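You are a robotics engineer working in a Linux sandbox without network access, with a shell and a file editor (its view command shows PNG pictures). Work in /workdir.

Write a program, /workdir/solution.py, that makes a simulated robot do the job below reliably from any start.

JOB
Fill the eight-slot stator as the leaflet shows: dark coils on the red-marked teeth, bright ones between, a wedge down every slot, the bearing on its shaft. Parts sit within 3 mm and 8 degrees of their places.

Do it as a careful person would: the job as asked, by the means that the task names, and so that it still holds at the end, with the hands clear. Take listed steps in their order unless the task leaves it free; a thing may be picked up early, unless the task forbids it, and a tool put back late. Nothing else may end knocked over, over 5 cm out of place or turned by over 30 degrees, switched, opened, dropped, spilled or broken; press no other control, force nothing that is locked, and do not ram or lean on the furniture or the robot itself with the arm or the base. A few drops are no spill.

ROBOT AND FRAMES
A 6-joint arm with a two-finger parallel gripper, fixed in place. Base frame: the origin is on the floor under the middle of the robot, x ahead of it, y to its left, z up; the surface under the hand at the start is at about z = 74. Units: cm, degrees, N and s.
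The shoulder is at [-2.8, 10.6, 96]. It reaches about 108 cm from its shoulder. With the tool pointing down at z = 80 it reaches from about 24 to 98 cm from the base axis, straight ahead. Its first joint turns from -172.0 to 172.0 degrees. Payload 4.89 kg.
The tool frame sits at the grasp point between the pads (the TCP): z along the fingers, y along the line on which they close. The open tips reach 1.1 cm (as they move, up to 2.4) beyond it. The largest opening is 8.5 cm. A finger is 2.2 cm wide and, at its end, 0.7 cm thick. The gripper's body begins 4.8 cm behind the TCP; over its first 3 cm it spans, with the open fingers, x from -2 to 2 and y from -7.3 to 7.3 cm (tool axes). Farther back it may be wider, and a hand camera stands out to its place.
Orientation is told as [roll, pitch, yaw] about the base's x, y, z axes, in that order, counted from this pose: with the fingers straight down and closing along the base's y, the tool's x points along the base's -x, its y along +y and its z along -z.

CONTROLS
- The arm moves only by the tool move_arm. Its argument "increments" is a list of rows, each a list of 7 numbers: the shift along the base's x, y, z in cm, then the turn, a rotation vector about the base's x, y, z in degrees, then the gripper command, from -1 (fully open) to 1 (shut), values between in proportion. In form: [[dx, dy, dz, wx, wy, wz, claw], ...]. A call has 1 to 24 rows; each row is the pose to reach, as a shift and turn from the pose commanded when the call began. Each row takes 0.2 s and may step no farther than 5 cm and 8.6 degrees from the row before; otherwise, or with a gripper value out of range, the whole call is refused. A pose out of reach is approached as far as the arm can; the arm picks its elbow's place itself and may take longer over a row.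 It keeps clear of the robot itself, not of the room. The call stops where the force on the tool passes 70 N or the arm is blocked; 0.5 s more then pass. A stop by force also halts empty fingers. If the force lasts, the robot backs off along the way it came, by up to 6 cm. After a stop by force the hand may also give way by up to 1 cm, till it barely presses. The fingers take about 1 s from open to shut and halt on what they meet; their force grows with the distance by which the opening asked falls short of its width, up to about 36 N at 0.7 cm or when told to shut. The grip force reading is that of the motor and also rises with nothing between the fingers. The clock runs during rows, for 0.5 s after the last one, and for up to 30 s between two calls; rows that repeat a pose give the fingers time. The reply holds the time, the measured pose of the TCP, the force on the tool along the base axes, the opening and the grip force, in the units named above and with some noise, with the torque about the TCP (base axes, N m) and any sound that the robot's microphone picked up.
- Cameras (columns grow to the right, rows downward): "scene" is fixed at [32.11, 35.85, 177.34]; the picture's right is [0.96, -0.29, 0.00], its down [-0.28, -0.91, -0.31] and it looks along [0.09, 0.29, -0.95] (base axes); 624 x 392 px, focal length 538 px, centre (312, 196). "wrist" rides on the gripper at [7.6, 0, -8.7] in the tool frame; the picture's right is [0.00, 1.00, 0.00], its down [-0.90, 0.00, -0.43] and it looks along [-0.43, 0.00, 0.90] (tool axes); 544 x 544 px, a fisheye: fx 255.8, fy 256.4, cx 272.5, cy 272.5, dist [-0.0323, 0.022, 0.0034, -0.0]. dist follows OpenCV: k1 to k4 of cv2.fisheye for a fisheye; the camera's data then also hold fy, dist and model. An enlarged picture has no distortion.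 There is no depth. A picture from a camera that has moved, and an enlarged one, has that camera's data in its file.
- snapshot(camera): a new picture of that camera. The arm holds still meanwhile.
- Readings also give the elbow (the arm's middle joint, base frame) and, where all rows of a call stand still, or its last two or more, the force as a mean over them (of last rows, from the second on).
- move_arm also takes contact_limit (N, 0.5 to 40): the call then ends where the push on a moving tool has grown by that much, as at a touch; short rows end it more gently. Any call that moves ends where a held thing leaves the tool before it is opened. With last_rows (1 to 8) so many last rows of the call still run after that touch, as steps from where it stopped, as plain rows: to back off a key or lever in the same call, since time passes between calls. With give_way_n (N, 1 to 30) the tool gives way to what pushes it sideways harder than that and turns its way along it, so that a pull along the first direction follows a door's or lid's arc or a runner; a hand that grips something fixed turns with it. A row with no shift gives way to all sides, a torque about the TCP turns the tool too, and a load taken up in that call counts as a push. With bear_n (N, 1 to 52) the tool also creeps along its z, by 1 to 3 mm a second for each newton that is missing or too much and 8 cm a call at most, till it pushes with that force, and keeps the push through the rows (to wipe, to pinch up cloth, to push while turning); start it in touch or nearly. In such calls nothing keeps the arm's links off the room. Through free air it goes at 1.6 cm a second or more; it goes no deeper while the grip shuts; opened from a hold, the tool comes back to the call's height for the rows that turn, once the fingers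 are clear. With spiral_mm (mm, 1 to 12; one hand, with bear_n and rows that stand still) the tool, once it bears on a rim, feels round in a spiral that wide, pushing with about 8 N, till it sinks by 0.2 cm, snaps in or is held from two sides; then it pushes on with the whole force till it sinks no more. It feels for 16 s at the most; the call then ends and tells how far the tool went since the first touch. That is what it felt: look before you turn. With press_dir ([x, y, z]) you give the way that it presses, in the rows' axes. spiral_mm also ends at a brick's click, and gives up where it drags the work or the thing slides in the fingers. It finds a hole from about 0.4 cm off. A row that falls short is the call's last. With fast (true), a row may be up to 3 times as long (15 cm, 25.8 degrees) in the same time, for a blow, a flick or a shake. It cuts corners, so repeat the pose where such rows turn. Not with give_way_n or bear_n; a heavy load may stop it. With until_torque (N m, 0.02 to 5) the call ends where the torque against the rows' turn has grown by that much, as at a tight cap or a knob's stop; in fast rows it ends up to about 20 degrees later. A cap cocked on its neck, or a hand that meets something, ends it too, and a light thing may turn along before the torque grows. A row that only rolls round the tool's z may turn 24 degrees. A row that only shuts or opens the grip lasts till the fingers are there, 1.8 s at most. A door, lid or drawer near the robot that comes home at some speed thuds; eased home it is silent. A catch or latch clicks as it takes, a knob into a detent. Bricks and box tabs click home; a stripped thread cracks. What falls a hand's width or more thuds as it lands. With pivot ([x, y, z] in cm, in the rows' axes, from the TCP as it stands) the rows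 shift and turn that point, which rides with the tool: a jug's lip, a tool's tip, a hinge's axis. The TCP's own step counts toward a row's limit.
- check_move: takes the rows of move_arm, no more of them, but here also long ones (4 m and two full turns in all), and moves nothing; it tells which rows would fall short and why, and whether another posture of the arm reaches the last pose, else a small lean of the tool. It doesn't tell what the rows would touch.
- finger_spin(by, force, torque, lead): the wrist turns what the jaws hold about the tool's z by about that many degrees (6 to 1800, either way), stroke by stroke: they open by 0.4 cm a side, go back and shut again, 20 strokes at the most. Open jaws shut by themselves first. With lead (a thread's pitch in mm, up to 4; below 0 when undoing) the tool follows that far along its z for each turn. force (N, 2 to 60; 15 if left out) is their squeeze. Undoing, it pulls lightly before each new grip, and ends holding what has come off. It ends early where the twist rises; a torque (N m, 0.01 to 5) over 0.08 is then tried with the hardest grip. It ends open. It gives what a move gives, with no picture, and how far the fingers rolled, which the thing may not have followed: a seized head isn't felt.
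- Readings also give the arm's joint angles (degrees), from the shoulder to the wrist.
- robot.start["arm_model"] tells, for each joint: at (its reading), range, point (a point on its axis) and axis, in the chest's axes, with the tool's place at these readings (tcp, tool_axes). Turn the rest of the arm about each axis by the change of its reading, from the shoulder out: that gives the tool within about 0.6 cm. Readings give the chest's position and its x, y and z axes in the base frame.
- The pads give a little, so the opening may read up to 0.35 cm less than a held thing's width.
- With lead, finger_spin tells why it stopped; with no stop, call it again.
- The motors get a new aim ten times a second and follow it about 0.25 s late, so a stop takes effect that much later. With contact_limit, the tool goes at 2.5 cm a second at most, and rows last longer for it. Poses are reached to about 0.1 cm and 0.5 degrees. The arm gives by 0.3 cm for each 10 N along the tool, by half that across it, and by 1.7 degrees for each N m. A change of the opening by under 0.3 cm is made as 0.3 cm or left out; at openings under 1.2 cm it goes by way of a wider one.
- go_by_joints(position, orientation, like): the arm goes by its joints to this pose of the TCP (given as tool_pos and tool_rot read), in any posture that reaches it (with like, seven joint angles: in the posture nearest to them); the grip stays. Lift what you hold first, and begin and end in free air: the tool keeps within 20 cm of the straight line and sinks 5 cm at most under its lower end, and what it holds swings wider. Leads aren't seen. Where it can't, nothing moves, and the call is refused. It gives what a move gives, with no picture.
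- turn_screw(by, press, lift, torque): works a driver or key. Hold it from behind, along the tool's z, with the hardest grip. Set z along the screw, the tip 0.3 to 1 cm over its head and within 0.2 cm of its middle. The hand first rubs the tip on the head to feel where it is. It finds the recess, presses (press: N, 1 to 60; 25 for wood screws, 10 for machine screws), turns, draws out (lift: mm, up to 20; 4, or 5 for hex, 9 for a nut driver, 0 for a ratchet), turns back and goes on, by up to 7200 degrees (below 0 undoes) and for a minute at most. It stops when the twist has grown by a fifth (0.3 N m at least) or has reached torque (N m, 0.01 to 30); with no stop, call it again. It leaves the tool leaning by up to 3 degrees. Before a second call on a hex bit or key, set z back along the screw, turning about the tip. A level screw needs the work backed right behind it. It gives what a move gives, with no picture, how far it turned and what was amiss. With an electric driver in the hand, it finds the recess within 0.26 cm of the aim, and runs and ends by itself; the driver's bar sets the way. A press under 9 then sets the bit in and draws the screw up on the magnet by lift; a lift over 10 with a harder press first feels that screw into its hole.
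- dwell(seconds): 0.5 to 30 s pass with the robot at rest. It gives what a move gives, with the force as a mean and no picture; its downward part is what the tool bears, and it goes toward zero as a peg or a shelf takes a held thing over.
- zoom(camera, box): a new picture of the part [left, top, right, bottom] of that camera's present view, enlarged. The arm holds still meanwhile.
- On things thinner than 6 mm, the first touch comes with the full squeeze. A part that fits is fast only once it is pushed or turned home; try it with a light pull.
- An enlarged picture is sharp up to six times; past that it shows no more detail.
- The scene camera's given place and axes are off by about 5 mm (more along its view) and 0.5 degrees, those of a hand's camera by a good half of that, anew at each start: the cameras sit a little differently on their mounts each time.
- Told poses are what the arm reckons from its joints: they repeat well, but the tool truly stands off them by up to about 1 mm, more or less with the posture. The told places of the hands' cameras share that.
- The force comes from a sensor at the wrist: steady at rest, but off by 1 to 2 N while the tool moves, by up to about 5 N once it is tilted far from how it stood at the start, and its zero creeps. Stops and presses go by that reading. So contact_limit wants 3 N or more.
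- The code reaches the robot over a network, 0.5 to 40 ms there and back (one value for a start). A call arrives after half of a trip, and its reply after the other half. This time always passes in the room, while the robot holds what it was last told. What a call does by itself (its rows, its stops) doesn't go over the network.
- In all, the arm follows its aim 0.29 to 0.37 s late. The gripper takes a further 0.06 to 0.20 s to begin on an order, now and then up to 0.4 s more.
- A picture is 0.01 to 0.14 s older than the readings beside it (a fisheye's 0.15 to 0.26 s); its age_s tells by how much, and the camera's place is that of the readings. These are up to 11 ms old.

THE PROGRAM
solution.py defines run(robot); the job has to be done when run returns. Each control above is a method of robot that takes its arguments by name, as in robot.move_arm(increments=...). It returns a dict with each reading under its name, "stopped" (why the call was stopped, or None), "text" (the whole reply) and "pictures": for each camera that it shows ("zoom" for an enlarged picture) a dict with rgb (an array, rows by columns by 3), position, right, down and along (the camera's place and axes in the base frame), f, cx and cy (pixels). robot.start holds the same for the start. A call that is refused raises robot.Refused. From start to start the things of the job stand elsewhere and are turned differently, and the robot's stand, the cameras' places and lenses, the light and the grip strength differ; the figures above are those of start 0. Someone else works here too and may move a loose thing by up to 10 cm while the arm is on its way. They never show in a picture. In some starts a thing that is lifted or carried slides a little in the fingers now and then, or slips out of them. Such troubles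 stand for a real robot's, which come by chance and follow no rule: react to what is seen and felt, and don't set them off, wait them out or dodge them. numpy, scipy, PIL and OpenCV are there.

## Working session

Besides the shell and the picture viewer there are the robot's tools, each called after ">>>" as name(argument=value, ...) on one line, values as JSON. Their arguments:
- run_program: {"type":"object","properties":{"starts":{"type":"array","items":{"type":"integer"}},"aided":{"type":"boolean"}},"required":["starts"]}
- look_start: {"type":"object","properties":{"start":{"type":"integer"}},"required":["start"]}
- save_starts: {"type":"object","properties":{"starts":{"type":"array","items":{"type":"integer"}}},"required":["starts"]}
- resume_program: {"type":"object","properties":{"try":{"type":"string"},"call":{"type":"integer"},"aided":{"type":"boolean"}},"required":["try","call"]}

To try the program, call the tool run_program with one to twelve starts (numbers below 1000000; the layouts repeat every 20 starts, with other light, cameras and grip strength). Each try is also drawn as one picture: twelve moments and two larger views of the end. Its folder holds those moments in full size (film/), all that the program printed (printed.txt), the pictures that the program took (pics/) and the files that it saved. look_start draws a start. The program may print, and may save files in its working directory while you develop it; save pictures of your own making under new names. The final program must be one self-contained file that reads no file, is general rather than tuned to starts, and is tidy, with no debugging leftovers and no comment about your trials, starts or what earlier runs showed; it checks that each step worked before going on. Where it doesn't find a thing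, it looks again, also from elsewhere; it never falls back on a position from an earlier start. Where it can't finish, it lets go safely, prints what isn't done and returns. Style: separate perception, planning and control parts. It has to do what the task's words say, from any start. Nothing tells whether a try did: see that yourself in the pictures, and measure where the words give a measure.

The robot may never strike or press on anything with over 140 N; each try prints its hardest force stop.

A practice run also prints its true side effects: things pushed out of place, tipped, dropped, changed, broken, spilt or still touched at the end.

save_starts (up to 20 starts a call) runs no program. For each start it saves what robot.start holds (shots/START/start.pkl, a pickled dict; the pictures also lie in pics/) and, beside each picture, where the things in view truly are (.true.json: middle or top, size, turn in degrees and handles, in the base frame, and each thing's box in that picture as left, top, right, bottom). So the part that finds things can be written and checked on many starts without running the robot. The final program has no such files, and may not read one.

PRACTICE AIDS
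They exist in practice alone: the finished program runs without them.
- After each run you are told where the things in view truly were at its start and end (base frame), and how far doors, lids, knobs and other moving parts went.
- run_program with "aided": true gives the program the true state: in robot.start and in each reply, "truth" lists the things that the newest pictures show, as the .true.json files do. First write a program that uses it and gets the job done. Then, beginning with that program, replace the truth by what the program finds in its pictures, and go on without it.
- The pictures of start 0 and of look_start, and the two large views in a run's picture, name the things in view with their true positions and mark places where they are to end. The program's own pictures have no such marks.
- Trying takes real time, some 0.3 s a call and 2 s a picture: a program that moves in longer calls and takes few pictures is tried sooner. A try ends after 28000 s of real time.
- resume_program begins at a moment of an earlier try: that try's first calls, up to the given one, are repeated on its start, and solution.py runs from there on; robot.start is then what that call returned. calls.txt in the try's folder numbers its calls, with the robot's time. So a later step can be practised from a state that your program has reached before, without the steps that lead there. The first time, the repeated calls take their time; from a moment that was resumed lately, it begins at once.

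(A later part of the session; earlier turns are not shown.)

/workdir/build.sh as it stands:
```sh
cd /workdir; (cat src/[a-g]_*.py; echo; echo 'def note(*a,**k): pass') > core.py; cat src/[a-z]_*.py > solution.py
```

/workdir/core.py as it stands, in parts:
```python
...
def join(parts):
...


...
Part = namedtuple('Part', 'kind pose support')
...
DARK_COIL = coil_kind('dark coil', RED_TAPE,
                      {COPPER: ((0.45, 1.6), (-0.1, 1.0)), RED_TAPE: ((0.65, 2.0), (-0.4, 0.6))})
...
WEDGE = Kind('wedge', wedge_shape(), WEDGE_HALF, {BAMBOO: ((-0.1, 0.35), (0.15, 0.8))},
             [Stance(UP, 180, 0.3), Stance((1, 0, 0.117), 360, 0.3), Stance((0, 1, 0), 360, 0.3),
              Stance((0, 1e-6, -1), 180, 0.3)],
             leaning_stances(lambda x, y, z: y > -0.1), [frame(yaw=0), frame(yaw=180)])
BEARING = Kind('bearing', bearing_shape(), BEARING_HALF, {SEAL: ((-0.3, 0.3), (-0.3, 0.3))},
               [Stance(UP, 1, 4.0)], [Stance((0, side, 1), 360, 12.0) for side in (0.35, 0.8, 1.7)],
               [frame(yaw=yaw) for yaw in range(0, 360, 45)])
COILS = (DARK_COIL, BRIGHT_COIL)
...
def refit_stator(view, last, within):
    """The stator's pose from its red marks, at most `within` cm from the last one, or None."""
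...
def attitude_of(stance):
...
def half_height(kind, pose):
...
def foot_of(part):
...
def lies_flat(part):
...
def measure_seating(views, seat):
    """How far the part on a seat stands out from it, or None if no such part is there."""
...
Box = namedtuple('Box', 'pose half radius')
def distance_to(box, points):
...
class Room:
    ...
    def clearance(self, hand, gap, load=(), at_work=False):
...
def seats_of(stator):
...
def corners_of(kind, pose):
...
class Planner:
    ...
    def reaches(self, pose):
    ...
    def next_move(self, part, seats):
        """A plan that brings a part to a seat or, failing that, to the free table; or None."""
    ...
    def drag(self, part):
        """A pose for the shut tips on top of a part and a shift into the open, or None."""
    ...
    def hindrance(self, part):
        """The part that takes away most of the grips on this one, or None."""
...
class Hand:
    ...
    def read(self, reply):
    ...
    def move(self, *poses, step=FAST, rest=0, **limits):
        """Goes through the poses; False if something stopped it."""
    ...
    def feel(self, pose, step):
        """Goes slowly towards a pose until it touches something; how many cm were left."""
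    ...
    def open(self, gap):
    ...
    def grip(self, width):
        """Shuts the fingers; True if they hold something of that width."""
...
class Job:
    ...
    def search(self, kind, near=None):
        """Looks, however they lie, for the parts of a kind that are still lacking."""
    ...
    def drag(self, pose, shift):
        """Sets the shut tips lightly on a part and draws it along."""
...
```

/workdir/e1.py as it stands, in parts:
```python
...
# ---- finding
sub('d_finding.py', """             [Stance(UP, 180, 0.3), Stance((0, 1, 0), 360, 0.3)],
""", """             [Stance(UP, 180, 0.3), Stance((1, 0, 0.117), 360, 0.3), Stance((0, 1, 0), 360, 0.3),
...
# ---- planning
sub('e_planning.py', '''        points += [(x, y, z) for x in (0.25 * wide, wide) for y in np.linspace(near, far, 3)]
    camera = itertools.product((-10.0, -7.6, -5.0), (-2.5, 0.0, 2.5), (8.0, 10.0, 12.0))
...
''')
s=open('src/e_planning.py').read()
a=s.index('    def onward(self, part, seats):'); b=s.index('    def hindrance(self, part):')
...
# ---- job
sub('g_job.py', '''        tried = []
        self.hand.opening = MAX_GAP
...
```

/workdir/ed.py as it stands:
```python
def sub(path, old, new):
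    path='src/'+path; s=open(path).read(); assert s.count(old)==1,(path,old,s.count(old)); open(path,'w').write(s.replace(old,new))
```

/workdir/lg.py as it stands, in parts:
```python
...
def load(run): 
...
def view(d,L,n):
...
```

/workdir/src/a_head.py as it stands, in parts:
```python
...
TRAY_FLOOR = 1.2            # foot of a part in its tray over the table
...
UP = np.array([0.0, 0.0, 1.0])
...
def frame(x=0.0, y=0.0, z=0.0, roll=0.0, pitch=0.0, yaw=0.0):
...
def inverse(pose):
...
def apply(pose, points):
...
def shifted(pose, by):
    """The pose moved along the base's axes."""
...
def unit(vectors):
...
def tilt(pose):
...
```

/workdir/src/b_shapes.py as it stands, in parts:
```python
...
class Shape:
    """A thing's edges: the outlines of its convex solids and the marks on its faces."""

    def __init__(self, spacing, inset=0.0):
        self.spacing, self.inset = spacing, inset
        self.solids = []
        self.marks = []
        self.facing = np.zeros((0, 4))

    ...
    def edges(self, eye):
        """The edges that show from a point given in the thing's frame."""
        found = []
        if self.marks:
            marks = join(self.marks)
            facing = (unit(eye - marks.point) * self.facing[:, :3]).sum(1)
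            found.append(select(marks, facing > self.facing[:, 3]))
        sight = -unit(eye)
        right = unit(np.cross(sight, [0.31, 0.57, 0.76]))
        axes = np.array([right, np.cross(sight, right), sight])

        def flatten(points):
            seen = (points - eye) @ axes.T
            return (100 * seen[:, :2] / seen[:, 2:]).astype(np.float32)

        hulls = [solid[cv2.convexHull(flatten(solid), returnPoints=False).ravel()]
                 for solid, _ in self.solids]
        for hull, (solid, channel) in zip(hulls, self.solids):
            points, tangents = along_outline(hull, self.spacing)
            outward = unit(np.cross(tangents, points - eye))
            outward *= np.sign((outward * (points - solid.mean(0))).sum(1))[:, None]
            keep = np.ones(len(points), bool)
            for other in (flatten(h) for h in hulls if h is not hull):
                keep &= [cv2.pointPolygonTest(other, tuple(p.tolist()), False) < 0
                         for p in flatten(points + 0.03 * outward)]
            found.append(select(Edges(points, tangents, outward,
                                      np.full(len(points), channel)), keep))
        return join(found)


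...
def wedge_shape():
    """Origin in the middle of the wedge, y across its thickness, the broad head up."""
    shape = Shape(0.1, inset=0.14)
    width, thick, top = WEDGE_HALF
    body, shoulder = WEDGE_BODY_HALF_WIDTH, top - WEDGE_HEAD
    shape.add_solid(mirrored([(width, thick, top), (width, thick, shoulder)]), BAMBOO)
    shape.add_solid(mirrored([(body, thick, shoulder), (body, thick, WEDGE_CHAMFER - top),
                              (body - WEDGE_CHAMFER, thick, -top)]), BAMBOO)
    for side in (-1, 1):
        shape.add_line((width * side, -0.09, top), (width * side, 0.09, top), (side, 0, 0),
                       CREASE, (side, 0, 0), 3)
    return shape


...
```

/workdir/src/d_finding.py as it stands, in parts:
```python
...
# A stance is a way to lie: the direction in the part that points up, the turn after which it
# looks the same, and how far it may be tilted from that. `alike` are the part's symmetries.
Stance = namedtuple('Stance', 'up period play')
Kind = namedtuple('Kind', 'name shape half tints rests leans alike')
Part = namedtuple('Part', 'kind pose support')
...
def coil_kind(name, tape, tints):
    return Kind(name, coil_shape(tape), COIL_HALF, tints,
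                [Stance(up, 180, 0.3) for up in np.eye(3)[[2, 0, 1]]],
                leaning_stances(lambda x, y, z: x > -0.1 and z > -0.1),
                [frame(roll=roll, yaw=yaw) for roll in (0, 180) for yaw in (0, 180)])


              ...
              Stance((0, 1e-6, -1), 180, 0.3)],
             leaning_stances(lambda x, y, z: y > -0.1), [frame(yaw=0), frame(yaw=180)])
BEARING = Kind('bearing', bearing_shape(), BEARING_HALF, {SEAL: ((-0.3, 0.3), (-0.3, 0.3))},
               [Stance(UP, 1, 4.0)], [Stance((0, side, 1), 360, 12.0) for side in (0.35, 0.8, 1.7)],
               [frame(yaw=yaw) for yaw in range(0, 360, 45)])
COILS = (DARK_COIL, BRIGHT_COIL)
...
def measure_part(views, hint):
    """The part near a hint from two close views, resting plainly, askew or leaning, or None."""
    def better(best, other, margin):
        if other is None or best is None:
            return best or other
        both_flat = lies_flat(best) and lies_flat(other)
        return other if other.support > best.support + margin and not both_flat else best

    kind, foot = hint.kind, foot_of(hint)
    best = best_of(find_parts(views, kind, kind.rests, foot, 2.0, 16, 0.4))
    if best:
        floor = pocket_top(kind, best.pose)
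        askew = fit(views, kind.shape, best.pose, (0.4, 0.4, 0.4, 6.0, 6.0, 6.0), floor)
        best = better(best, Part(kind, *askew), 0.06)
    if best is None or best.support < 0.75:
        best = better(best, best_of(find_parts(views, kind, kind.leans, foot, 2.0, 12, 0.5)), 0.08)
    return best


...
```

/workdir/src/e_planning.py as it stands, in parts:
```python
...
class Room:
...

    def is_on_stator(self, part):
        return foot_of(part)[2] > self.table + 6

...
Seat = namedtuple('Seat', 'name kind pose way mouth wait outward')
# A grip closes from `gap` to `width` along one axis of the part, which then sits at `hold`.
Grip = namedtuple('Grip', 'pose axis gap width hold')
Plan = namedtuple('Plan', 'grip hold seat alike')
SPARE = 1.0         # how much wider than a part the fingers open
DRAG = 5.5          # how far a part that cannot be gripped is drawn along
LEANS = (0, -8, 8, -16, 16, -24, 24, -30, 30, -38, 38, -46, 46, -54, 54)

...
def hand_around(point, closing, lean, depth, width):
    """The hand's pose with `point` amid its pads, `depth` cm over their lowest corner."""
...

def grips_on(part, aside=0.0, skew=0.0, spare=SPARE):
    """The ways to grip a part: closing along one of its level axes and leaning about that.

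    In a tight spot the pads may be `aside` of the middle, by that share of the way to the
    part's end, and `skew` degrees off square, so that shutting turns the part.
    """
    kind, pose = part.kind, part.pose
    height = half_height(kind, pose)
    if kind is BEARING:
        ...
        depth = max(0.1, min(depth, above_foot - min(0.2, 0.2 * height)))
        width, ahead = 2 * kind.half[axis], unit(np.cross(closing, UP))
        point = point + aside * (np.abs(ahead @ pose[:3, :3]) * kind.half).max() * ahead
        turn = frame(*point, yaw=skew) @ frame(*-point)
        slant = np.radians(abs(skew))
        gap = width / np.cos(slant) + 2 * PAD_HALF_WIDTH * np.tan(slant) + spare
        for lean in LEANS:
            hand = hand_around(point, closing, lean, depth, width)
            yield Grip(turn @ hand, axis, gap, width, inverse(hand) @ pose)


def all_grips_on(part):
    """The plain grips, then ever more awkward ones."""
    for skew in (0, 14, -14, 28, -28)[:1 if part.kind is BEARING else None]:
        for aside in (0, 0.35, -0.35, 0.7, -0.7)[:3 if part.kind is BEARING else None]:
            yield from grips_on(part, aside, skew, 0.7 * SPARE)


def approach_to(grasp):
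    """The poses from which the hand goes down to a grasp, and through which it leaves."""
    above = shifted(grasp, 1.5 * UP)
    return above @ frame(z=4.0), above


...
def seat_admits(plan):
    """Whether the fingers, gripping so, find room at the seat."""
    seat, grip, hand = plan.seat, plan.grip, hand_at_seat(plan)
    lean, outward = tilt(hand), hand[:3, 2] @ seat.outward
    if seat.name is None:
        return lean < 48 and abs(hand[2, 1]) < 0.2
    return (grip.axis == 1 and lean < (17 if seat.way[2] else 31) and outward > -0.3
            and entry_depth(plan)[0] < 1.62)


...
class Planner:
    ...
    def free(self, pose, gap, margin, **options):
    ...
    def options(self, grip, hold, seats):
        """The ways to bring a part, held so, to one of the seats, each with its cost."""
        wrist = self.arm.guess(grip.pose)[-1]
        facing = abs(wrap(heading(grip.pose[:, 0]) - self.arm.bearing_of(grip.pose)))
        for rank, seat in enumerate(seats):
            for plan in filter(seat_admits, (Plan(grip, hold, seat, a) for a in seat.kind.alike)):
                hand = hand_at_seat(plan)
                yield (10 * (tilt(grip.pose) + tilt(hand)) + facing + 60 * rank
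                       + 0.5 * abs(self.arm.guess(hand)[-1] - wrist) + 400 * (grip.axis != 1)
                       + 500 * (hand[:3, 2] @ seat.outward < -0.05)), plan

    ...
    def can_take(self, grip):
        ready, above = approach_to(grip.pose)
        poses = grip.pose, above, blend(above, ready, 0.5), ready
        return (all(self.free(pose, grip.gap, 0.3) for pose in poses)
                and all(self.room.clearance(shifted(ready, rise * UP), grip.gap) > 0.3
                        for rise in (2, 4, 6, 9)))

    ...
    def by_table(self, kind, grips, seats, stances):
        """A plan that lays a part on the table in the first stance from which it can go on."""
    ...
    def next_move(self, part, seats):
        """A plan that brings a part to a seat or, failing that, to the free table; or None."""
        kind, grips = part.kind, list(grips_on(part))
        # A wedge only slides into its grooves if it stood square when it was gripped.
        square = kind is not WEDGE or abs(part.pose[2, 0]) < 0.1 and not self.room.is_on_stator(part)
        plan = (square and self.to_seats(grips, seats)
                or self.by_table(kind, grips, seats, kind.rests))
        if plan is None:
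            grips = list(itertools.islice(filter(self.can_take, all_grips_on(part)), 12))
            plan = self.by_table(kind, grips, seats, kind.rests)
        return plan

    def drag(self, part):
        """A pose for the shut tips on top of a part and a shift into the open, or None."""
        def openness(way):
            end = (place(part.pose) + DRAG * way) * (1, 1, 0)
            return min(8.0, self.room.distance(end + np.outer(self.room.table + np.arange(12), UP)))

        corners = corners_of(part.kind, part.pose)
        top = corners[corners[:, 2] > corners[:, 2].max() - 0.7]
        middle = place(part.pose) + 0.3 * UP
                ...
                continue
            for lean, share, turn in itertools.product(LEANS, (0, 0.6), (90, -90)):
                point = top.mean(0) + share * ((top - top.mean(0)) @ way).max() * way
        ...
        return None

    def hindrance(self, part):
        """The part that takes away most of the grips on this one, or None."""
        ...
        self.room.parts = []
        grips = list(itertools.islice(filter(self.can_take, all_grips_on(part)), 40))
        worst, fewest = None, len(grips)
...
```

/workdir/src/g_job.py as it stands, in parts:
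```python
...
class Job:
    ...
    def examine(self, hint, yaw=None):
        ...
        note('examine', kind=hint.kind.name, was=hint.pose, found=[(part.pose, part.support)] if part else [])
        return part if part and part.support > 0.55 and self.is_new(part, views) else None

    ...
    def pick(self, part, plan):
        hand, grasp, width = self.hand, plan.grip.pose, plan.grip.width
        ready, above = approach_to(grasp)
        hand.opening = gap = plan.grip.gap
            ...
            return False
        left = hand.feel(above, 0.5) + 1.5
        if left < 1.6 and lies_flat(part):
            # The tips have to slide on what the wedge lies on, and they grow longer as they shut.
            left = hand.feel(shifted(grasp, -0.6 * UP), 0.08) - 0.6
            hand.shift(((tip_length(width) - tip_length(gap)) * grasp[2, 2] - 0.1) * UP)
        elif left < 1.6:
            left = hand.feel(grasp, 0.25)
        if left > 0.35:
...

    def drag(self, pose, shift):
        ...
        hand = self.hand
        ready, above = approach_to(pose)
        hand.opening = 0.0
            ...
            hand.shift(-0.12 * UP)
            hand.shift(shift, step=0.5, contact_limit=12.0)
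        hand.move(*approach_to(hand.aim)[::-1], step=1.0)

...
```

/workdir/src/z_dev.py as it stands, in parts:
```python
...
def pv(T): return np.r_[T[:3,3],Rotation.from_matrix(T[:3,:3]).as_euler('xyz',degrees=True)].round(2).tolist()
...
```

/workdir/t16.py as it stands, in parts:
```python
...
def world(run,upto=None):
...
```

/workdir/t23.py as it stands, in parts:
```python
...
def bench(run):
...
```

View /workdir/pics/a.png

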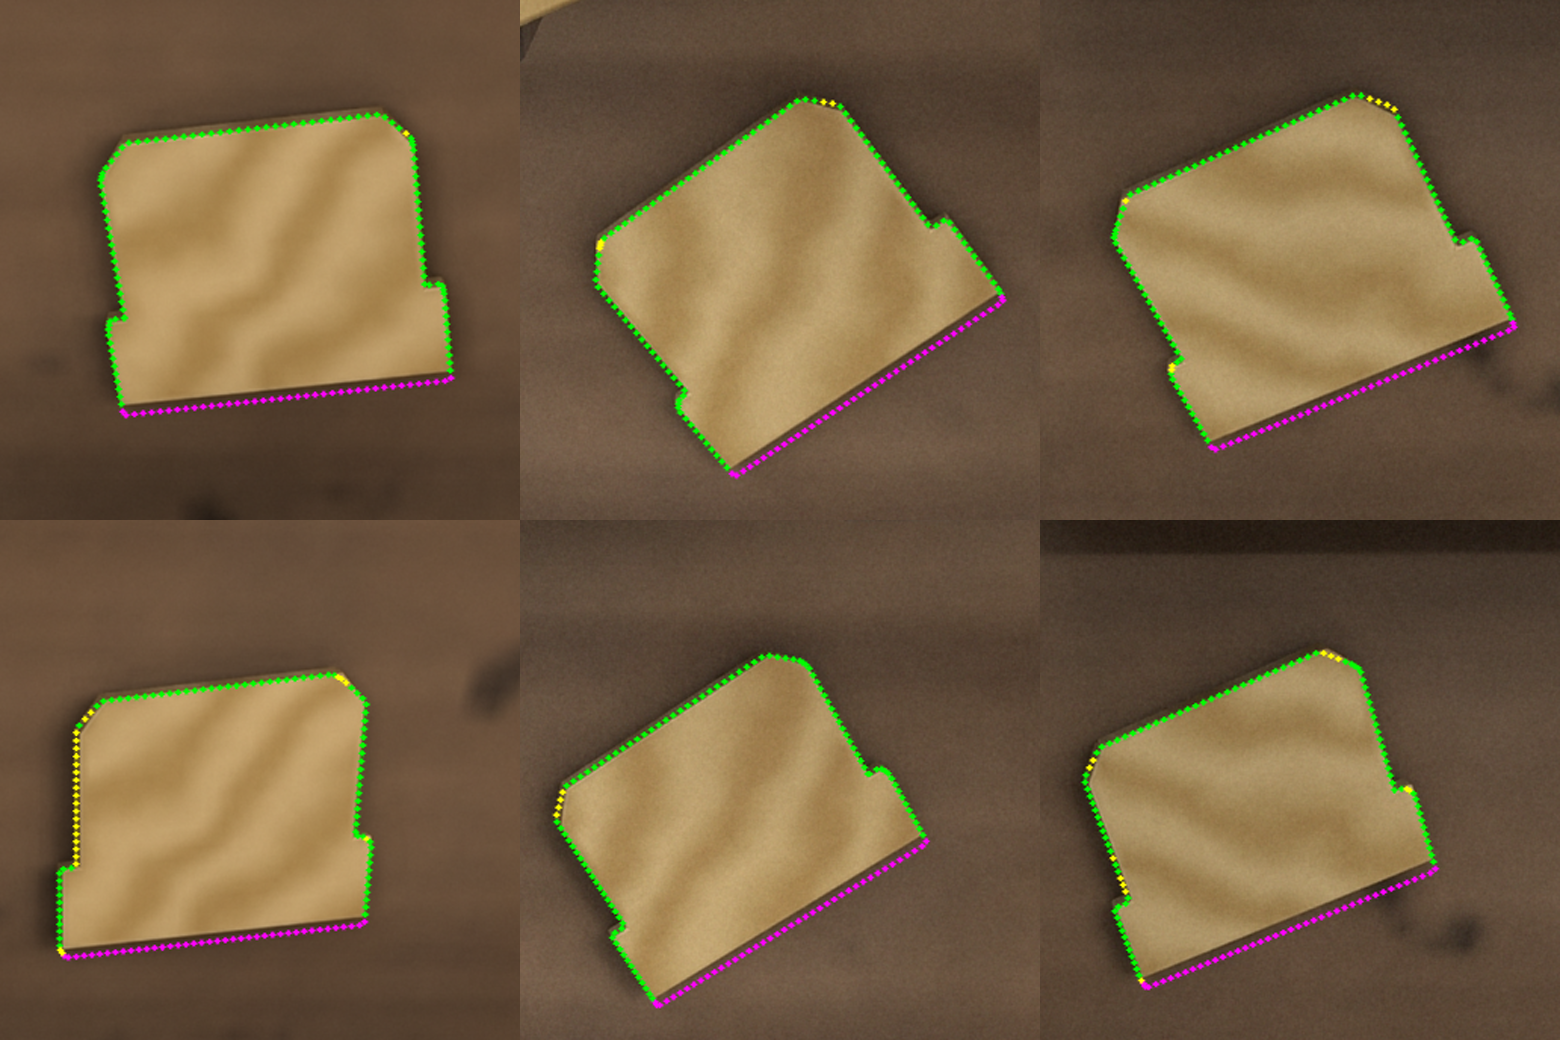

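```bash
cd /workdir; cat > e2.py <<'E'
from ed import sub
sub('b_shapes.py', '''    def __init__(self, spacing, inset=0.0):
        self.spacing, self.inset = spacing, inset
''', '''    def __init__(self, spacing, inset=0.0, thin=False):
        self.spacing, self.inset, self.thin = spacing, inset, thin
''')
sub('b_shapes.py', '''        hulls = [solid[cv2.convexHull(flatten(solid), returnPoints=False).ravel()]
                 for solid, _ in self.solids]
        for hull, (solid, channel) in zip(hulls, self.solids):
''', '''        solids = self.solids
        if self.thin and abs(sight[1]) > 0.75:
            # Seen face on, a thin thing's rim is in shadow and its near face is the outline.
            solids = [(solid[solid[:, 1] * eye[1] > 0], channel) for solid, channel in solids]
        hulls = [solid[cv2.convexHull(flatten(solid), returnPoints=False).ravel()]
                 for solid, _ in solids]
        for hull, (solid, channel) in zip(hulls, solids):
''')
sub('b_shapes.py', "Shape(0.1, inset=0.14)", "Shape(0.1, inset=0.14, thin=True)")
E
python3 e2.py; sh build.sh; python3 t28.py; cp t27.out t27.old; rm t27.out;  OMP_NUM_THREADS=1 timeout 540 python3 t27.py | head -1; python3 - <<'E'
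import re
for l in open('/workdir/t27.out'):
    m=re.search(r'new ([\d.]+)',l)
    if m and 0.54<float(m.group(1))<0.85: print(l.strip()[:100])
print(sum(1 for l in open('/workdir/t27.out') if re.search(r'new (0.8[5-9]|0.9|1.0)',l)))
E
```

```text
0.9652161042062304 [1.0, 0.95] [0.96, 0.95] [array([ 0.01,  0.  , -0.  ,  0.13,  0.01, -0.03]), array([-0.  ,  0.  ,  0.  ,  0.15,  0.1 ,  0.25])]
0.9591416550788453 [0.98, 0.96] [0.96, 0.96] [array([-0.  ,  0.  , -0.  ,  0.27, -0.11, -0.24]), array([-0.  ,  0.  ,  0.  ,  0.29,  0.06,  0.14])]
0.951713553865863 [0.9, 0.95] [0.95, 0.95] [array([-0.  , -0.  ,  0.01,  0.56, -0.13, -0.17]), array([ 0.  , -0.  , -0.01,  0.52,  0.14,  0.1 ])]
95
3 671 old 0.81 new 0.84 at [5.7, -6.6, 0.1] up [0.0, 1.0, 0.01] e0.2 1s
9 581 old 0.65 new 0.56 at [16.7, -13.6, 0.2] up [-0.1, 0.89, 0.45] e9.0 17s
9 1217 old 1.00 new 0.84 at [5.1, -1.9, 8.7] up [0.01, -0.0, 1.0] e9.0 1s
9 1574 old 0.92 new 0.67 at [1.9, 5.2, 8.8] up [-0.04, 0.09, -1.0] e9.0 12s
9 1616 old 0.83 new 0.55 at [18.6, -11.3, -0.4] up [-0.06, 0.42, 0.91] e9.0 12s
9 1628 old 0.62 new 0.56 at [4.9, -2.0, 10.7] up [0.17, 0.43, -0.89] e9.0 13s
9 1658 old 0.83 new 0.73 at [2.7, -5.1, 8.8] up [0.0, 0.19, -0.98] e9.0 13s
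9 1715 old 0.75 new 0.60 at [-1.1, -32.7, 0.2] up [0.95, -0.3, 0.09] e9.0 12s
9 1741 old 0.79 new 0.63 at [16.5, -9.6, -0.5] up [0.0, -0.0, -1.0] e9.0 13s
9 1784 old 0.77 new 0.74 at [-0.2, 5.8, 2.0] up [-0.22, -0.01, -0.98] e9.0 10s
16 851 old 0.65 new 0.55 at [13.8, -9.7, -0.5] up [-0.0, -0.0, 1.0] e9.0 16s
16 897 old 0.68 new 0.66 at [4.6, 2.1, 11.2] up [0.86, 0.43, -0.26] e2.4 13s
16 955 old 0.76 new 0.76 at [5.2, 2.2, 8.8] up [-0.07, -0.12, 0.99] e0.2 1s
16 1631 old 0.85 new 0.83 at [10.5, 6.0, 0.1] up [0.01, 1.0, 0.01] e0.1 2s
16 1862 old 0.58 new 0.57 at [5.7, -14.5, 0.5] up [-0.94, -0.35, 0.02] e9.0 14s
16 1874 old 0.86 new 0.79 at [5.3, -1.9, 9.1] up [-0.0, 0.2, -0.98] e0.4 15s
16 1912 old 0.60 new 0.55 at [-3.8, 14.9, 2.6] up [0.1, 0.37, -0.92] e9.0 12s
16 1924 old 0.98 new 0.70 at [5.1, -2.0, 9.0] up [0.09, -0.1, 0.99] e0.2 13s
16 2048 old 0.99 new 0.83 at [4.9, -2.0, 8.9] up [-0.0, -0.0, 1.0] e0.1 1s
16 2064 old 0.77 new 0.81 at [5.4, -30.9, 3.2] up [0.29, 0.35, 0.89] e0.4 17s
16 2182 old 0.83 new 0.82 at [10.0, -12.6, 0.7] up [-0.21, 0.97, 0.11] e0.2 1s
16 2265 old 0.94 new 0.77 at [-2.4, -13.2, 2.4] up [-0.01, 1.0, -0.01] e0.1 1s
46
```

```bash
cd /workdir; cat > e3.py <<'E'
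from ed import sub
sub('d_finding.py', """looks the same, and how far it may be tilted from that. `alike` are the part's symmetries.
""", """looks the same, and how far it may be tilted from that. A kind's plain `rests` are listed from
# the handiest on; `alike` are its symmetries, and `sure` is the support that proves it is there.
""")
sub('d_finding.py', "'name shape half tints rests leans alike'", "'name shape half tints rests leans alike sure'")
sub('d_finding.py', "for roll in (0, 180) for yaw in (0, 180)])", "for roll in (0, 180) for yaw in (0, 180)], 0.55)")
sub('d_finding.py', "[frame(yaw=0), frame(yaw=180)])", "[frame(yaw=0), frame(yaw=180)], 0.68)")
sub('d_finding.py', "[frame(yaw=yaw) for yaw in range(0, 360, 45)])", "[frame(yaw=yaw) for yaw in range(0, 360, 45)], 0.55)")
sub('d_finding.py', "best.support < 0.75:", "best.support < kind.sure + 0.18:")
sub('g_job.py', "part.support > 0.55 and", "part.support > part.kind.sure and")
E
python3 e3.py; sh build.sh; cat t20.py
```

```text
from t16 import *
import time,sys
rng=np.random.default_rng(int(sys.argv[1])); res=collections.defaultdict(list)
def cloud(part):
    g=np.array(list(itertools.product(np.linspace(-1,1,5),repeat=3)))*part.kind.half
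    if part.kind is BEARING: g=g[np.hypot(g[:,0],g[:,1])<1.8]
    return apply(part.pose,g)
for run in ['020_start13','020_start18','020_start12','020_start0']:
    P,parts,L=world(run); room=P.room; seats=seats_of(room.stator)
    for kind in (DARK_COIL,WEDGE,BEARING):
        for zone in ('tray','ring','foot','top'):
            if kind is BEARING and zone=='tray': continue
            for rep in range(5):
                for tries in range(300):
                    st=kind.rests[0 if kind is BEARING else 1 if kind is WEDGE else rng.choice([1,1,2])]
                    att=frame(yaw=rng.uniform(0,360))@attitude_of(st); h=half_height(kind,att)
                    others=[p for p in parts if (kind is DARK_COIL or p.kind in (WEDGE,BEARING)[kind is BEARING:]) and not (kind is BEARING and p.kind is BEARING)]
                    if zone=='tray':
                        mine=[p for p in others if p.kind is kind]; m=mine[rng.integers(len(mine))]; others=[p for p in others if p is not m]
                        xy=place(m.pose)[:2]+rng.normal(0,2,2); z=room.table+1.9
                    else:
                        r=rng.uniform(*{'ring':(7,12),'foot':(4,7),'top':(2.5,5.5)}[zone]); a=rng.uniform(0,6.283)
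                        xy=room.middle[:2]+r*np.array([np.cos(a),np.sin(a)]); z=room.table+{'ring':0,'foot':1.2,'top':9.3+rng.choice([0,1.0])}[zone]
                    part=Part(kind,frame(*xy,z+h)@att,1); c=cloud(part); loc=apply(inverse(room.stator),c)
                    if any(distance_to(Box(p.pose,p.kind.half,0),c)<0.1 for p in others): continue
                    if zone=='ring' and (np.abs(loc[:,:2]).max(1)<6.05).any(): continue
                    if zone=='foot' and ((np.abs(loc[:,:2]).max(1)<3.3).any() or np.abs(loc[:,:2].mean(0)).max()>6): continue
                    if zone=='top' and (np.hypot(*loc[:,:2].T)<0.9).any(): continue
                    break
                else: continue
                room.parts=others; t=time.time()
                ss=[s for s in seats if s.kind is kind][-2:]
                plan=P.next_move(part,ss); how='-' 
                if plan: how='S' if plan.seat.name else ('U' if abs(plan.seat.pose[2,2])>0.9 and kind is not BEARING else 'L')
                elif P.hindrance(part): how='h'
                res[kind.name,zone].append(how)
                if how=='-': print(run[-7:],kind.name,zone,pv(inverse(room.bench)@part.pose)[:3].round(1),f'{time.time()-t:.0f}s',flush=True)
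for k,v in res.items(): print(k,''.join(v))
```

```bash
cd /workdir; cat > t20.py <<'E'
from t16 import *
import time,sys
rng=np.random.default_rng(int(sys.argv[1])); res=collections.defaultdict(list); T=[]
def cloud(part):
    g=np.array(list(itertools.product(np.linspace(-1,1,5),repeat=3)))*part.kind.half
    if part.kind is BEARING: g=g[np.hypot(g[:,0],g[:,1])<1.8]
    return apply(part.pose,g)
for run in sys.argv[2:]:
    P,parts,L=world(run); room=P.room; seats=seats_of(room.stator)
    for kind in (DARK_COIL,WEDGE,BEARING):
        room.seated=[s for s in seats if s.kind in COILS][:4 if kind is DARK_COIL else 8]
        for zone in ('free','wall','foot','top'):
            for rep in range(6 if kind is WEDGE else 3):
                for tries in range(600):
                    st=kind.rests[0 if kind is BEARING else rng.choice([0,1,2,3]) if kind is WEDGE and zone in('free','wall') else 2 if kind is WEDGE else rng.choice([0,1,1,2])]
                    att=frame(yaw=rng.uniform(0,360))@attitude_of(st); h=half_height(kind,att)
                    others=[p for p in parts if (kind is DARK_COIL or p.kind in (WEDGE,BEARING)[kind is BEARING:]) and not (kind is BEARING and p.kind is BEARING)]
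                    r=rng.uniform(*{'free':(8,13),'wall':(5.2,7.5),'foot':(3.5,6),'top':(2.5,5.5)}[zone]); a=rng.uniform(0,6.283)
                    xy=room.middle[:2]+r*np.array([np.cos(a),np.sin(a)]); z=room.table+{'free':0,'wall':0,'foot':2.5,'top':9.3+rng.choice([0,1.1])}[zone]
                    part=Part(kind,frame(*xy,z+h)@att,1); c=cloud(part); loc=apply(inverse(room.stator),c)
                    if any(distance_to(Box(p.pose,p.kind.half,0),c)<0.01 for p in others+room.seated) or any(distance_to(b,c)==0 for b in room.trays): continue
                    if zone in('free','wall') and (np.abs(loc[:,:2]).max(1)<5.02).any(): continue
                    if zone=='foot' and ((np.hypot(*loc[:,:2].T)<2.6).any() or np.abs(loc[:,:2].mean(0)).max()>5 or 2*h>3.4): continue
                    if zone=='top' and (np.hypot(*loc[:,:2].T)<0.9).any(): continue
                    break
                else: continue
                room.parts=others; t=time.time()
                ss=[s for s in seats if s.kind is kind][-2:]
                plan=P.next_move(part,ss); how='-' 
                if plan: how='S' if plan.seat.name else str(np.argmax([np.abs(unit(np.array(s.up,float))@plan.seat.pose[2,:3]+1) for s in kind.rests]))
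                elif P.hindrance(part): how='h'
                elif P.drag(part): how='d'
                res[kind.name,zone].append((str([s is st for s in kind.rests].index(True))+'>')+how); T.append(time.time()-t)
                if how=='-': print(run[-7:],kind.name,zone,pv(inverse(room.bench)@part.pose).round(1),f'{time.time()-t:.0f}s',flush=True)
for k,v in res.items(): print(k,' '.join(v))
print(np.percentile(T,[50,90,100]))
E
export OMP_NUM_THREADS=1; (timeout 560 python3 t20.py 1 020_start13 020_start18 > a.out 2>&1 &  timeout 560 python3 t20.py 2 020_start12 020_start0 > b.out 2>&1; wait); cat a.out b.out
```

```text
start13 dark coil wall [  6.9   1.9   1.3  90.    0.  -21.5] 10s
<sys>:0: UserWarning: Gimbal lock detected. Setting third angle to zero since it is not possible to uniquely determine all angles.
start13 dark coil foot [ -4.1   1.2   3.3  69.  -90.    0. ] 9s
start13 dark coil foot [  -2.6   -3.4    3.8   90.     0.  -121.5] 9s
start13 wedge wall [-5.4  0.8  1.6  0.   0.  85.6] 9s
start13 wedge wall [  6.   -1.5   2.1   0.  -83.3 -89.3] 9s
start13 wedge foot [ 4.5  2.3  2.6 90.   0.  19.9] 10s
start13 wedge foot [-3.8  2.8  2.6 90.   0.  43.6] 9s
start13 wedge foot [-0.1  4.7  2.6 90.   0.  18.7] 10s
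start13 wedge foot [-4.7 -0.5  2.6 90.   0.  -7.9] 8s
start13 bearing foot [  4.3   1.3   3.    0.    0.  -15.5] 7s
start13 bearing foot [ -4.9  -2.8   3.    0.    0.  -55.2] 7s
start13 bearing foot [ -4.2  -0.7   3.    0.    0.  -46.1] 7s
start18 dark coil foot [  4.4  -2.7   3.8  90.    0.  -66.6] 8s
start18 wedge wall [  5.6  -0.9   2.1  -0.  -83.3 -99.8] 9s
start18 wedge foot [  4.9   3.3   2.6  90.    0.  -50.3] 8s
start18 wedge foot [  2.8   3.6   2.6  90.    0.  -57.6] 9s
start18 bearing foot [ -4.6   0.3   3.    0.    0.  175.8] 7s
start18 bearing foot [  3.9   0.4   3.    0.    0.  142.3] 6s
start18 bearing foot [ 0.5 -4.7  3.   0.   0.  54.1] 7s
('dark coil', 'free') 1>0 1>0 2>0 1>0 1>1 2>0
('dark coil', 'wall') 2>- 1>1 0>0 0>0 0>0 0>0
('dark coil', 'foot') 1>- 1>0 2>- 1>0 2>- 2>2
('dark coil', 'top') 1>0 1>0 1>1 1>0 0>0 0>S
('wedge', 'free') 3>1 0>0 2>2 1>1 0>S 1>1 1>0 1>1 3>3 0>S 2>0 2>1
('wedge', 'wall') 0>0 1>1 1>1 0>- 1>- 1>1 1>1 0>0 1>1 1>1 1>- 3>1
('wedge', 'foot') 2>0 2>- 2>- 2>d 2>- 2>- 2>1 2>- 2>2 2>1 2>- 2>0
('bearing', 'free') 0>S 0>S 0>S 0>S 0>S 0>S
('bearing', 'wall') 0>0 0>0 0>S 0>0 0>0 0>0
('bearing', 'foot') 0>- 0>- 0>- 0>- 0>- 0>-
[ 2.612  8.929 10.137]
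<sys>:0: UserWarning: Gimbal lock detected. Setting third angle to zero since it is not possible to uniquely determine all angles.
start12 dark coil foot [  4.5   2.7   3.3 129.8 -90.    0. ] 10s
start12 dark coil foot [  -4.2    0.3    3.3 -108.   -90.     0. ] 10s
start12 wedge wall [  6.9  -1.5   1.6 180.    0.   80.1] 9s
start12 wedge wall [  6.1  -2.    1.6 180.    0.   73.3] 9s
start12 wedge foot [  4.2   2.9   2.6  90.    0.  -27.2] 9s
start12 wedge foot [-4.7 -2.2  2.6 90.   0.   8.6] 10s
start12 wedge foot [  4.9   0.2   2.6  90.    0.  171.1] 10s
start12 bearing foot [  4.7   1.4   3.    0.    0.  130.8] 7s
start12 bearing foot [  0.7   3.8   3.    0.    0.  118.2] 7s
start12 bearing foot [  4.2  -2.8   3.    0.    0.  -11.2] 8s
_start0 dark coil foot [ -3.8  -3.1   3.8  90.    0.  -46.7] 10s
_start0 dark coil foot [ -3.9   1.8   3.3  56.9 -90.    0. ] 9s
_start0 wedge foot [  -0.9   -4.8    2.6   90.     0.  -113.2] 9s
_start0 wedge foot [   4.4   -1.6    2.6   90.     0.  -105.1] 10s
_start0 wedge foot [  4.3   2.    2.6  90.    0.  -46.4] 9s
_start0 wedge foot [   4.1    3.4    2.6   90.     0.  -140.9] 8s
_start0 bearing foot [ -4.4  -2.6   3.    0.    0.  -17.4] 7s
_start0 bearing foot [  -4.2    2.1    3.     0.     0.  -156.1] 7s
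_start0 bearing foot [  4.1   0.1   3.    0.    0.  150.8] 7s
('dark coil', 'free') 2>2 1>1 1>1 1>0 1>1 2>2
('dark coil', 'wall') 1>1 0>S 0>S 0>0 0>0 0>0
('dark coil', 'foot') 1>- 1>0 1>- 2>- 1>- 1>1
('dark coil', 'top') 2>0 1>0 2>0 2>0 1>0 0>S
('wedge', 'free') 0>0 1>1 0>S 0>S 2>2 2>2 2>1 2>0 2>1 0>0 3>3 2>2
('wedge', 'wall') 3>3 1>1 3>- 3>- 3>1 1>1 3>1 1>1 0>0 0>0 1>0 0>0
('wedge', 'foot') 2>- 2>- 2>0 2>1 2>d 2>- 2>- 2>0 2>- 2>- 2>1 2>-
('bearing', 'free') 0>S 0>S 0>S 0>S 0>S 0>S
('bearing', 'wall') 0>0 0>0 0>0 0>0 0>0 0>0
('bearing', 'foot') 0>- 0>- 0>- 0>- 0>- 0>-
[ 2.017  8.979 10.421]
```

```bash
cd /workdir; cat > e4.py <<'E'
from ed import sub
sub('e_planning.py', """# A grip closes from `gap` to `width` along one axis of the part, which then sits at `hold`.
Grip = namedtuple('Grip', 'pose axis gap width hold')""", """# A grip closes from `gap` to `width` along one axis of the part, which then sits at `hold`;
# the last `hop` cm of the way to it lead straight down.
Grip = namedtuple('Grip', 'pose axis gap width hold hop')""")
sub('e_planning.py', "LEANS = (0, -8, 8, -16, 16, -24, 24, -30, 30, -38, 38, -46, 46, -54, 54)",
 "LONG_HOP, SHORT_HOP = 1.5, 0.6      # out of a tray's pocket, and under an overhang\nLEANS = [0] + [side * lean for lean in (8, 16, 24, 30, 38, 46, 54, 62, 69) for side in (-1, 1)]")
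sub('e_planning.py', "def grips_on(part, aside=0.0, skew=0.0, spare=SPARE):", "def grips_on(part, aside=0.0, skew=0.0, spare=SPARE, hop=LONG_HOP):")
sub('e_planning.py', "inverse(hand) @ pose)\n", "inverse(hand) @ pose, hop)\n")
sub('e_planning.py', "def all_grips_on(part):", "def all_grips_on(part, hop):")
sub('e_planning.py', "0.7 * SPARE)", "0.7 * SPARE, hop)")
sub('e_planning.py', '''def approach_to(grasp):
    """The poses from which the hand goes down to a grasp, and through which it leaves."""
    above = shifted(grasp, 1.5 * UP)
    return above @ frame(z=4.0), above''', '''def approach_to(grasp, hop):
    """The poses from which the hand goes down to a grasp, and through which it leaves."""
    above = shifted(grasp, hop * UP)
    return above @ frame(z=5.5 - hop), above''')
sub('e_planning.py', "approach_to(grip.pose)", "approach_to(grip.pose, grip.hop)")
sub('e_planning.py', "return lean < 48 and", "return lean < 70 and")
sub('e_planning.py', '''                yield (10 * (tilt(grip.pose) + tilt(hand)) + facing + 60 * rank
''', '''                leans = np.array([tilt(grip.pose), tilt(hand)])
                yield (leans @ (10 + 0.2 * leans) + facing + 60 * rank
''')
sub('e_planning.py', '''    def is_on_stator(self, part):''', '''    def hop_for(self, part):
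        in_pocket = abs(foot_of(part)[2] - self.table - TRAY_FLOOR) < 0.6
        return LONG_HOP if in_pocket or self.is_on_stator(part) else SHORT_HOP

    def is_on_stator(self, part):''')
sub('e_planning.py', '''            grips = list(itertools.islice(filter(self.can_take, all_grips_on(part)), 12))
            plan = self.by_table(kind, grips, seats, kind.rests)
        return plan
''', '''            plan = self.by_table(kind, self.free_grips(part, 12), seats, kind.rests)
        return plan

    def free_grips(self, part, most):
        grips = all_grips_on(part, self.room.hop_for(part))
        return list(itertools.islice(filter(self.can_take, grips), most))
''')
sub('e_planning.py', "grips = list(itertools.islice(filter(self.can_take, all_grips_on(part)), 40))", "grips = self.free_grips(part, 40)")
s=open('src/e_planning.py').read()
a=s.index('            for lean, share, turn in itertools.product(LEANS'); b=s.index('    def hindrance(self, part):')
s=s[:a]+'''            for lean, share, turn in itertools.product(LEANS, (0, 0.7), (90, -90, 40, -40, 140, -140)):
                point = top.mean(0) + share * ((top - top.mean(0)) @ way).max() * way
                pose = hand_around(point, apply(frame(yaw=turn), way), lean, 0.05, 0.0)
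                if (pose[:3, 2] @ way > -0.1
                        and self.can_take(Grip(pose, 1, 0.0, 0.0, None, SHORT_HOP))
                        and all(self.free(shifted(pose, far * way), 0.0, 0.3)
                                for far in np.linspace(0, DRAG, 5))):
                    return pose, DRAG * way
        return None

'''+s[b:]
open('src/e_planning.py','w').write(s)
sub('g_job.py', "ready, above = approach_to(grasp)", "ready, above = approach_to(grasp, plan.grip.hop)")
sub('g_job.py', '''        left = hand.feel(above, 0.5) + 1.5
        if left < 1.6 and lies_flat(part):''', '''        left = hand.feel(above, 0.5)
        if left > 0.1:
            left += plan.grip.hop
        elif lies_flat(part):''')
sub('g_job.py', "        elif left < 1.6:\n", "        else:\n")
sub('g_job.py', "ready, above = approach_to(pose)", "ready, above = approach_to(pose, SHORT_HOP)")
sub('g_job.py', '''contact_limit=12.0)
        hand.move(*approach_to(hand.aim)[::-1], step=1.0)''', '''contact_limit=12.0)
        hand.move(*approach_to(hand.aim, SHORT_HOP)[::-1], step=1.0)''')
sub('g_job.py', "hand.move(*approach_to(hand.aim)[::-1], step=1.0)", "hand.move(*approach_to(hand.aim, LONG_HOP)[::-1], step=1.0)")
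E
python3 e4.py; sh build.sh; sed -i "s/for zone in ('free','wall','foot','top')/for zone in ('wall','foot')/" t20.py
export OMP_NUM_THREADS=1; (timeout 560 python3 t20.py 1 020_start13 020_start18 > a.out 2>&1 &  timeout 560 python3 t20.py 2 020_start12 020_start0 > b.out 2>&1; wait); cat a.out b.out
```

```text
start13 dark coil wall [  6.9   1.9   1.3  90.    0.  -21.5] 14s
<sys>:0: UserWarning: Gimbal lock detected. Setting third angle to zero since it is not possible to uniquely determine all angles.
start13 dark coil foot [ -4.1   1.2   3.3  69.  -90.    0. ] 15s
start13 dark coil foot [  -2.6   -3.4    3.8   90.     0.  -121.5] 13s
start13 wedge foot [ 4.6 -0.9  2.6 90.   0.  -3.4] 15s
start13 bearing foot [ -4.6  -0.3   3.    0.    0.  115. ] 10s
start13 bearing foot [ 4.5  2.5  3.   0.   0.  93.1] 10s
start13 bearing foot [  4.6   0.    3.    0.    0.  151.5] 11s
start18 dark coil foot [ 1.8  3.   3.8 90.   0.  50. ] 14s
start18 wedge foot [ 4.5  1.6  2.6 90.   0.  95.2] 15s
start18 bearing foot [   4.     3.7    3.     0.     0.  -109.4] 12s
start18 bearing foot [  2.3   3.8   3.    0.    0.  -60.8] 11s
('dark coil', 'wall') 0>S 2>- 1>1 0>0 0>0 0>S
('dark coil', 'foot') 1>- 1>0 2>- 1>1 2>0 2>-
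('wedge', 'wall') 3>3 3>1 0>0 0>0 0>0 1>1 3>3 0>0 3>1 1>1 0>0 0>0
('wedge', 'foot') 2>2 2>1 2>2 2>- 2>1 2>2 2>0 2>1 2>1 2>- 2>0 2>d
('bearing', 'wall') 0>S 0>d 0>0 0>0 0>0 0>0
('bearing', 'foot') 0>- 0>- 0>- 0>- 0>- 0>0
[ 5.528 13.466 15.389]
<sys>:0: UserWarning: Gimbal lock detected. Setting third angle to zero since it is not possible to uniquely determine all angles.
start12 dark coil foot [  4.5   2.7   3.3 129.8 -90.    0. ] 14s
start12 dark coil foot [  -4.2    0.3    3.3 -108.   -90.     0. ] 15s
start12 wedge wall [  5.8   0.4   1.6   0.    0.  -95.9] 14s
start12 bearing foot [ -4.5  -0.6   3.    0.    0.  -27.7] 10s
start12 bearing foot [  4.5  -2.3   3.    0.    0.  -24.1] 11s
_start0 dark coil foot [  0.9  -4.4   3.8  90.    0.  -80.1] 15s
_start0 wedge wall [ -5.8  -0.2   2.1  -0.  -83.3  89.9] 16s
_start0 wedge foot [ 4.6  0.2  2.6 90.   0.  -1.4] 14s
_start0 bearing foot [  4.2   0.2   3.    0.    0.  141. ] 10s
('dark coil', 'wall') 1>1 0>S 0>S 2>2 2>d 1>1
('dark coil', 'foot') 1>- 1>0 1>- 2>0 2>2 2>-
('wedge', 'wall') 0>- 3>d 0>0 0>0 3>1 0>0 1>1 3>d 1>- 0>0 1>1 0>0
('wedge', 'foot') 2>1 2>0 2>1 2>1 2>0 2>2 2>1 2>2 2>1 2>- 2>1 2>1
('bearing', 'wall') 0>d 0>d 0>d 0>0 0>0 0>0
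('bearing', 'foot') 0>- 0>0 0>- 0>0 0>0 0>-
[ 5.679 13.741 16.006]
```

```bash
cd /workdir; cat > e5.py <<'E'
from ed import sub
sub('e_planning.py', "itertools.product(LEANS, (0, 0.7), (90, -90, 40, -40, 140, -140)):", "itertools.product(LEANS, (0, 0.7), range(0, 360, 45)):")
E
python3 e5.py; sh build.sh; python3 - <<'E'
import sys; sys.path.insert(0,'/workdir')
from t16 import *
import time
for run,kind,p in (('020_start13',DARK_COIL,(6.9,1.9,1.3,90,0,-21.5)),('020_start12',WEDGE,(5.8,0.4,1.6,0,0,-95.9)),('020_start0',WEDGE,(-5.8,-0.2,2.1,0,-83.3,89.9))):
    P,parts,L=world(run); room=P.room; room.parts=[q for q in parts if q.kind is not DARK_COIL]; room.seated=[s for s in seats_of(room.stator) if s.kind in COILS]
    t=time.time(); d=P.drag(Part(kind,room.bench@frame(*p),1)); print(d and (pv(inverse(room.bench)@d[0]),d[1]),time.time()-t)
# coil seating beside wedges
for run in ('020_start5','020_start7','020_start12'):
    d,L=load(run); i=[k for k,e in enumerate(L) if e['tag']=='refit'][-1]; v=view(d,L,L[i]['pics'][-1]); S=[e for e in L if e['tag']=='stator'][-1]['pose']; S=refit_stator(v,S,1.5)
    print([None if o is None else round(o,2) for o in (measure_seating([v],s) for s in seats_of(S) if s.kind in COILS)])
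E
sed -i 's/share = 0.9 if part.kind is BEARING and DROP.get(.b., 0) < 3 else DROP\[.share.\]/share = 0.6 if part.kind is WEDGE else 0.5 if part.kind is BEARING else 0.2/' hook.py; grep -n "share =" hook.py; cp hook.py hook_drop.py
```

```text
None 6.493664979934692
None 6.35401463508606
None 6.52408242225647
[np.float64(0.0), np.float64(0.04), np.float64(0.01), np.float64(0.06), np.float64(0.03), np.float64(0.03), np.float64(0.22), np.float64(0.04)]
[np.float64(-0.02), np.float64(0.02), np.float64(0.0), np.float64(0.01), np.float64(0.0), np.float64(0.01), np.float64(0.02), np.float64(0.01)]
[np.float64(-0.03), np.float64(0.02), np.float64(0.01), np.float64(0.01), np.float64(0.02), np.float64(0.01), np.float64(0.01), np.float64(0.02)]
12:        share = 0.6 if part.kind is WEDGE else 0.5 if part.kind is BEARING else 0.2
```

```bash
cd /workdir; python3 - <<'E'
import sys; sys.path.insert(0,'/workdir')
from t16 import *
for run,kind,p in (('020_start13',DARK_COIL,(6.9,1.9,1.3,90,0,-21.5)),('020_start0',WEDGE,(-5.8,-0.2,2.1,0,-83.3,89.9))):
    P,parts,L=world(run); room=P.room; room.parts=[q for q in parts if q.kind is not DARK_COIL]; room.seated=[s for s in seats_of(room.stator) if s.kind in COILS]
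    part=Part(kind,room.bench@frame(*p),1); Bi=inverse(room.bench)
    corners = corners_of(part.kind, part.pose); top = corners[corners[:, 2] > corners[:, 2].max() - 0.7]
    print('leaflet',pv(Bi@room.leaflet[0].pose@frame(-12,0,-14)).round(1))
    res=[]
    for yaw in range(0,360,30):
        way=(room.bench@frame(yaw=yaw))[:3,0]
        for lean, share, turn in itertools.product(LEANS, (0, 0.7), range(0, 360, 45)):
            point = top.mean(0) + share * ((top - top.mean(0)) @ way).max() * way
            pose = hand_around(point, apply(frame(yaw=turn), way), lean, 0.05, 0.0)
            if pose[:3,2]@way<-0.1: continue
            r,a=approach_to(pose,SHORT_HOP)
            c=[room.clearance(q,0.0) for q in (pose,a,r,shifted(r,6*UP),shifted(pose,DRAG*way))]
            res.append((round(min(c),2),round(min(c[:2]),2),yaw,lean,share,turn,np.round(c,2).tolist(),pose))
    for key in (0,1):
      for r in sorted(res,key=lambda r:-r[key])[:3]: print(r[:-1],P.reaches(r[-1]))
E
```

```text
leaflet [19.7 -0.   0.  -0.  13.   3.9]
(np.float64(0.6), np.float64(0.6), 120, 62, 0, 45, [0.84, 0.6, 1.87, 2.94, 0.74]) False
(np.float64(0.57), np.float64(0.57), 90, 54, 0.7, 90, [0.86, 0.57, 2.36, 4.61, 1.28]) False
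(np.float64(0.52), np.float64(0.52), 60, 16, 0.7, 45, [0.6, 0.52, 1.22, 5.0, 1.66]) False
(np.float64(0.0), np.float64(1.17), 30, -46, 0.7, 315, [1.33, 1.17, 2.05, 3.35, 0.0]) False
(np.float64(0.0), np.float64(1.17), 30, 46, 0.7, 135, [1.33, 1.17, 2.05, 3.35, 0.0]) False
(np.float64(0.42), np.float64(0.92), 90, 62, 0.7, 90, [1.17, 0.92, 2.8, 4.44, 0.42]) False
leaflet [21.   0.   0.  -0.  13.   0.8]
(np.float64(0.25), np.float64(0.25), 120, 69, 0.7, 135, [0.57, 0.25, 3.67, 5.64, 3.51]) False
(np.float64(0.25), np.float64(0.25), 240, 69, 0.7, 45, [0.56, 0.25, 3.67, 5.63, 3.49]) False
(np.float64(0.21), np.float64(0.21), 150, 69, 0.7, 135, [0.59, 0.21, 3.48, 5.48, 4.22]) False
(np.float64(0.25), np.float64(0.25), 120, 69, 0.7, 135, [0.57, 0.25, 3.67, 5.64, 3.51]) False
(np.float64(0.25), np.float64(0.25), 240, 69, 0.7, 45, [0.56, 0.25, 3.67, 5.63, 3.49]) False
(np.float64(0.21), np.float64(0.21), 150, 69, 0.7, 135, [0.59, 0.21, 3.48, 5.48, 4.22]) False
```

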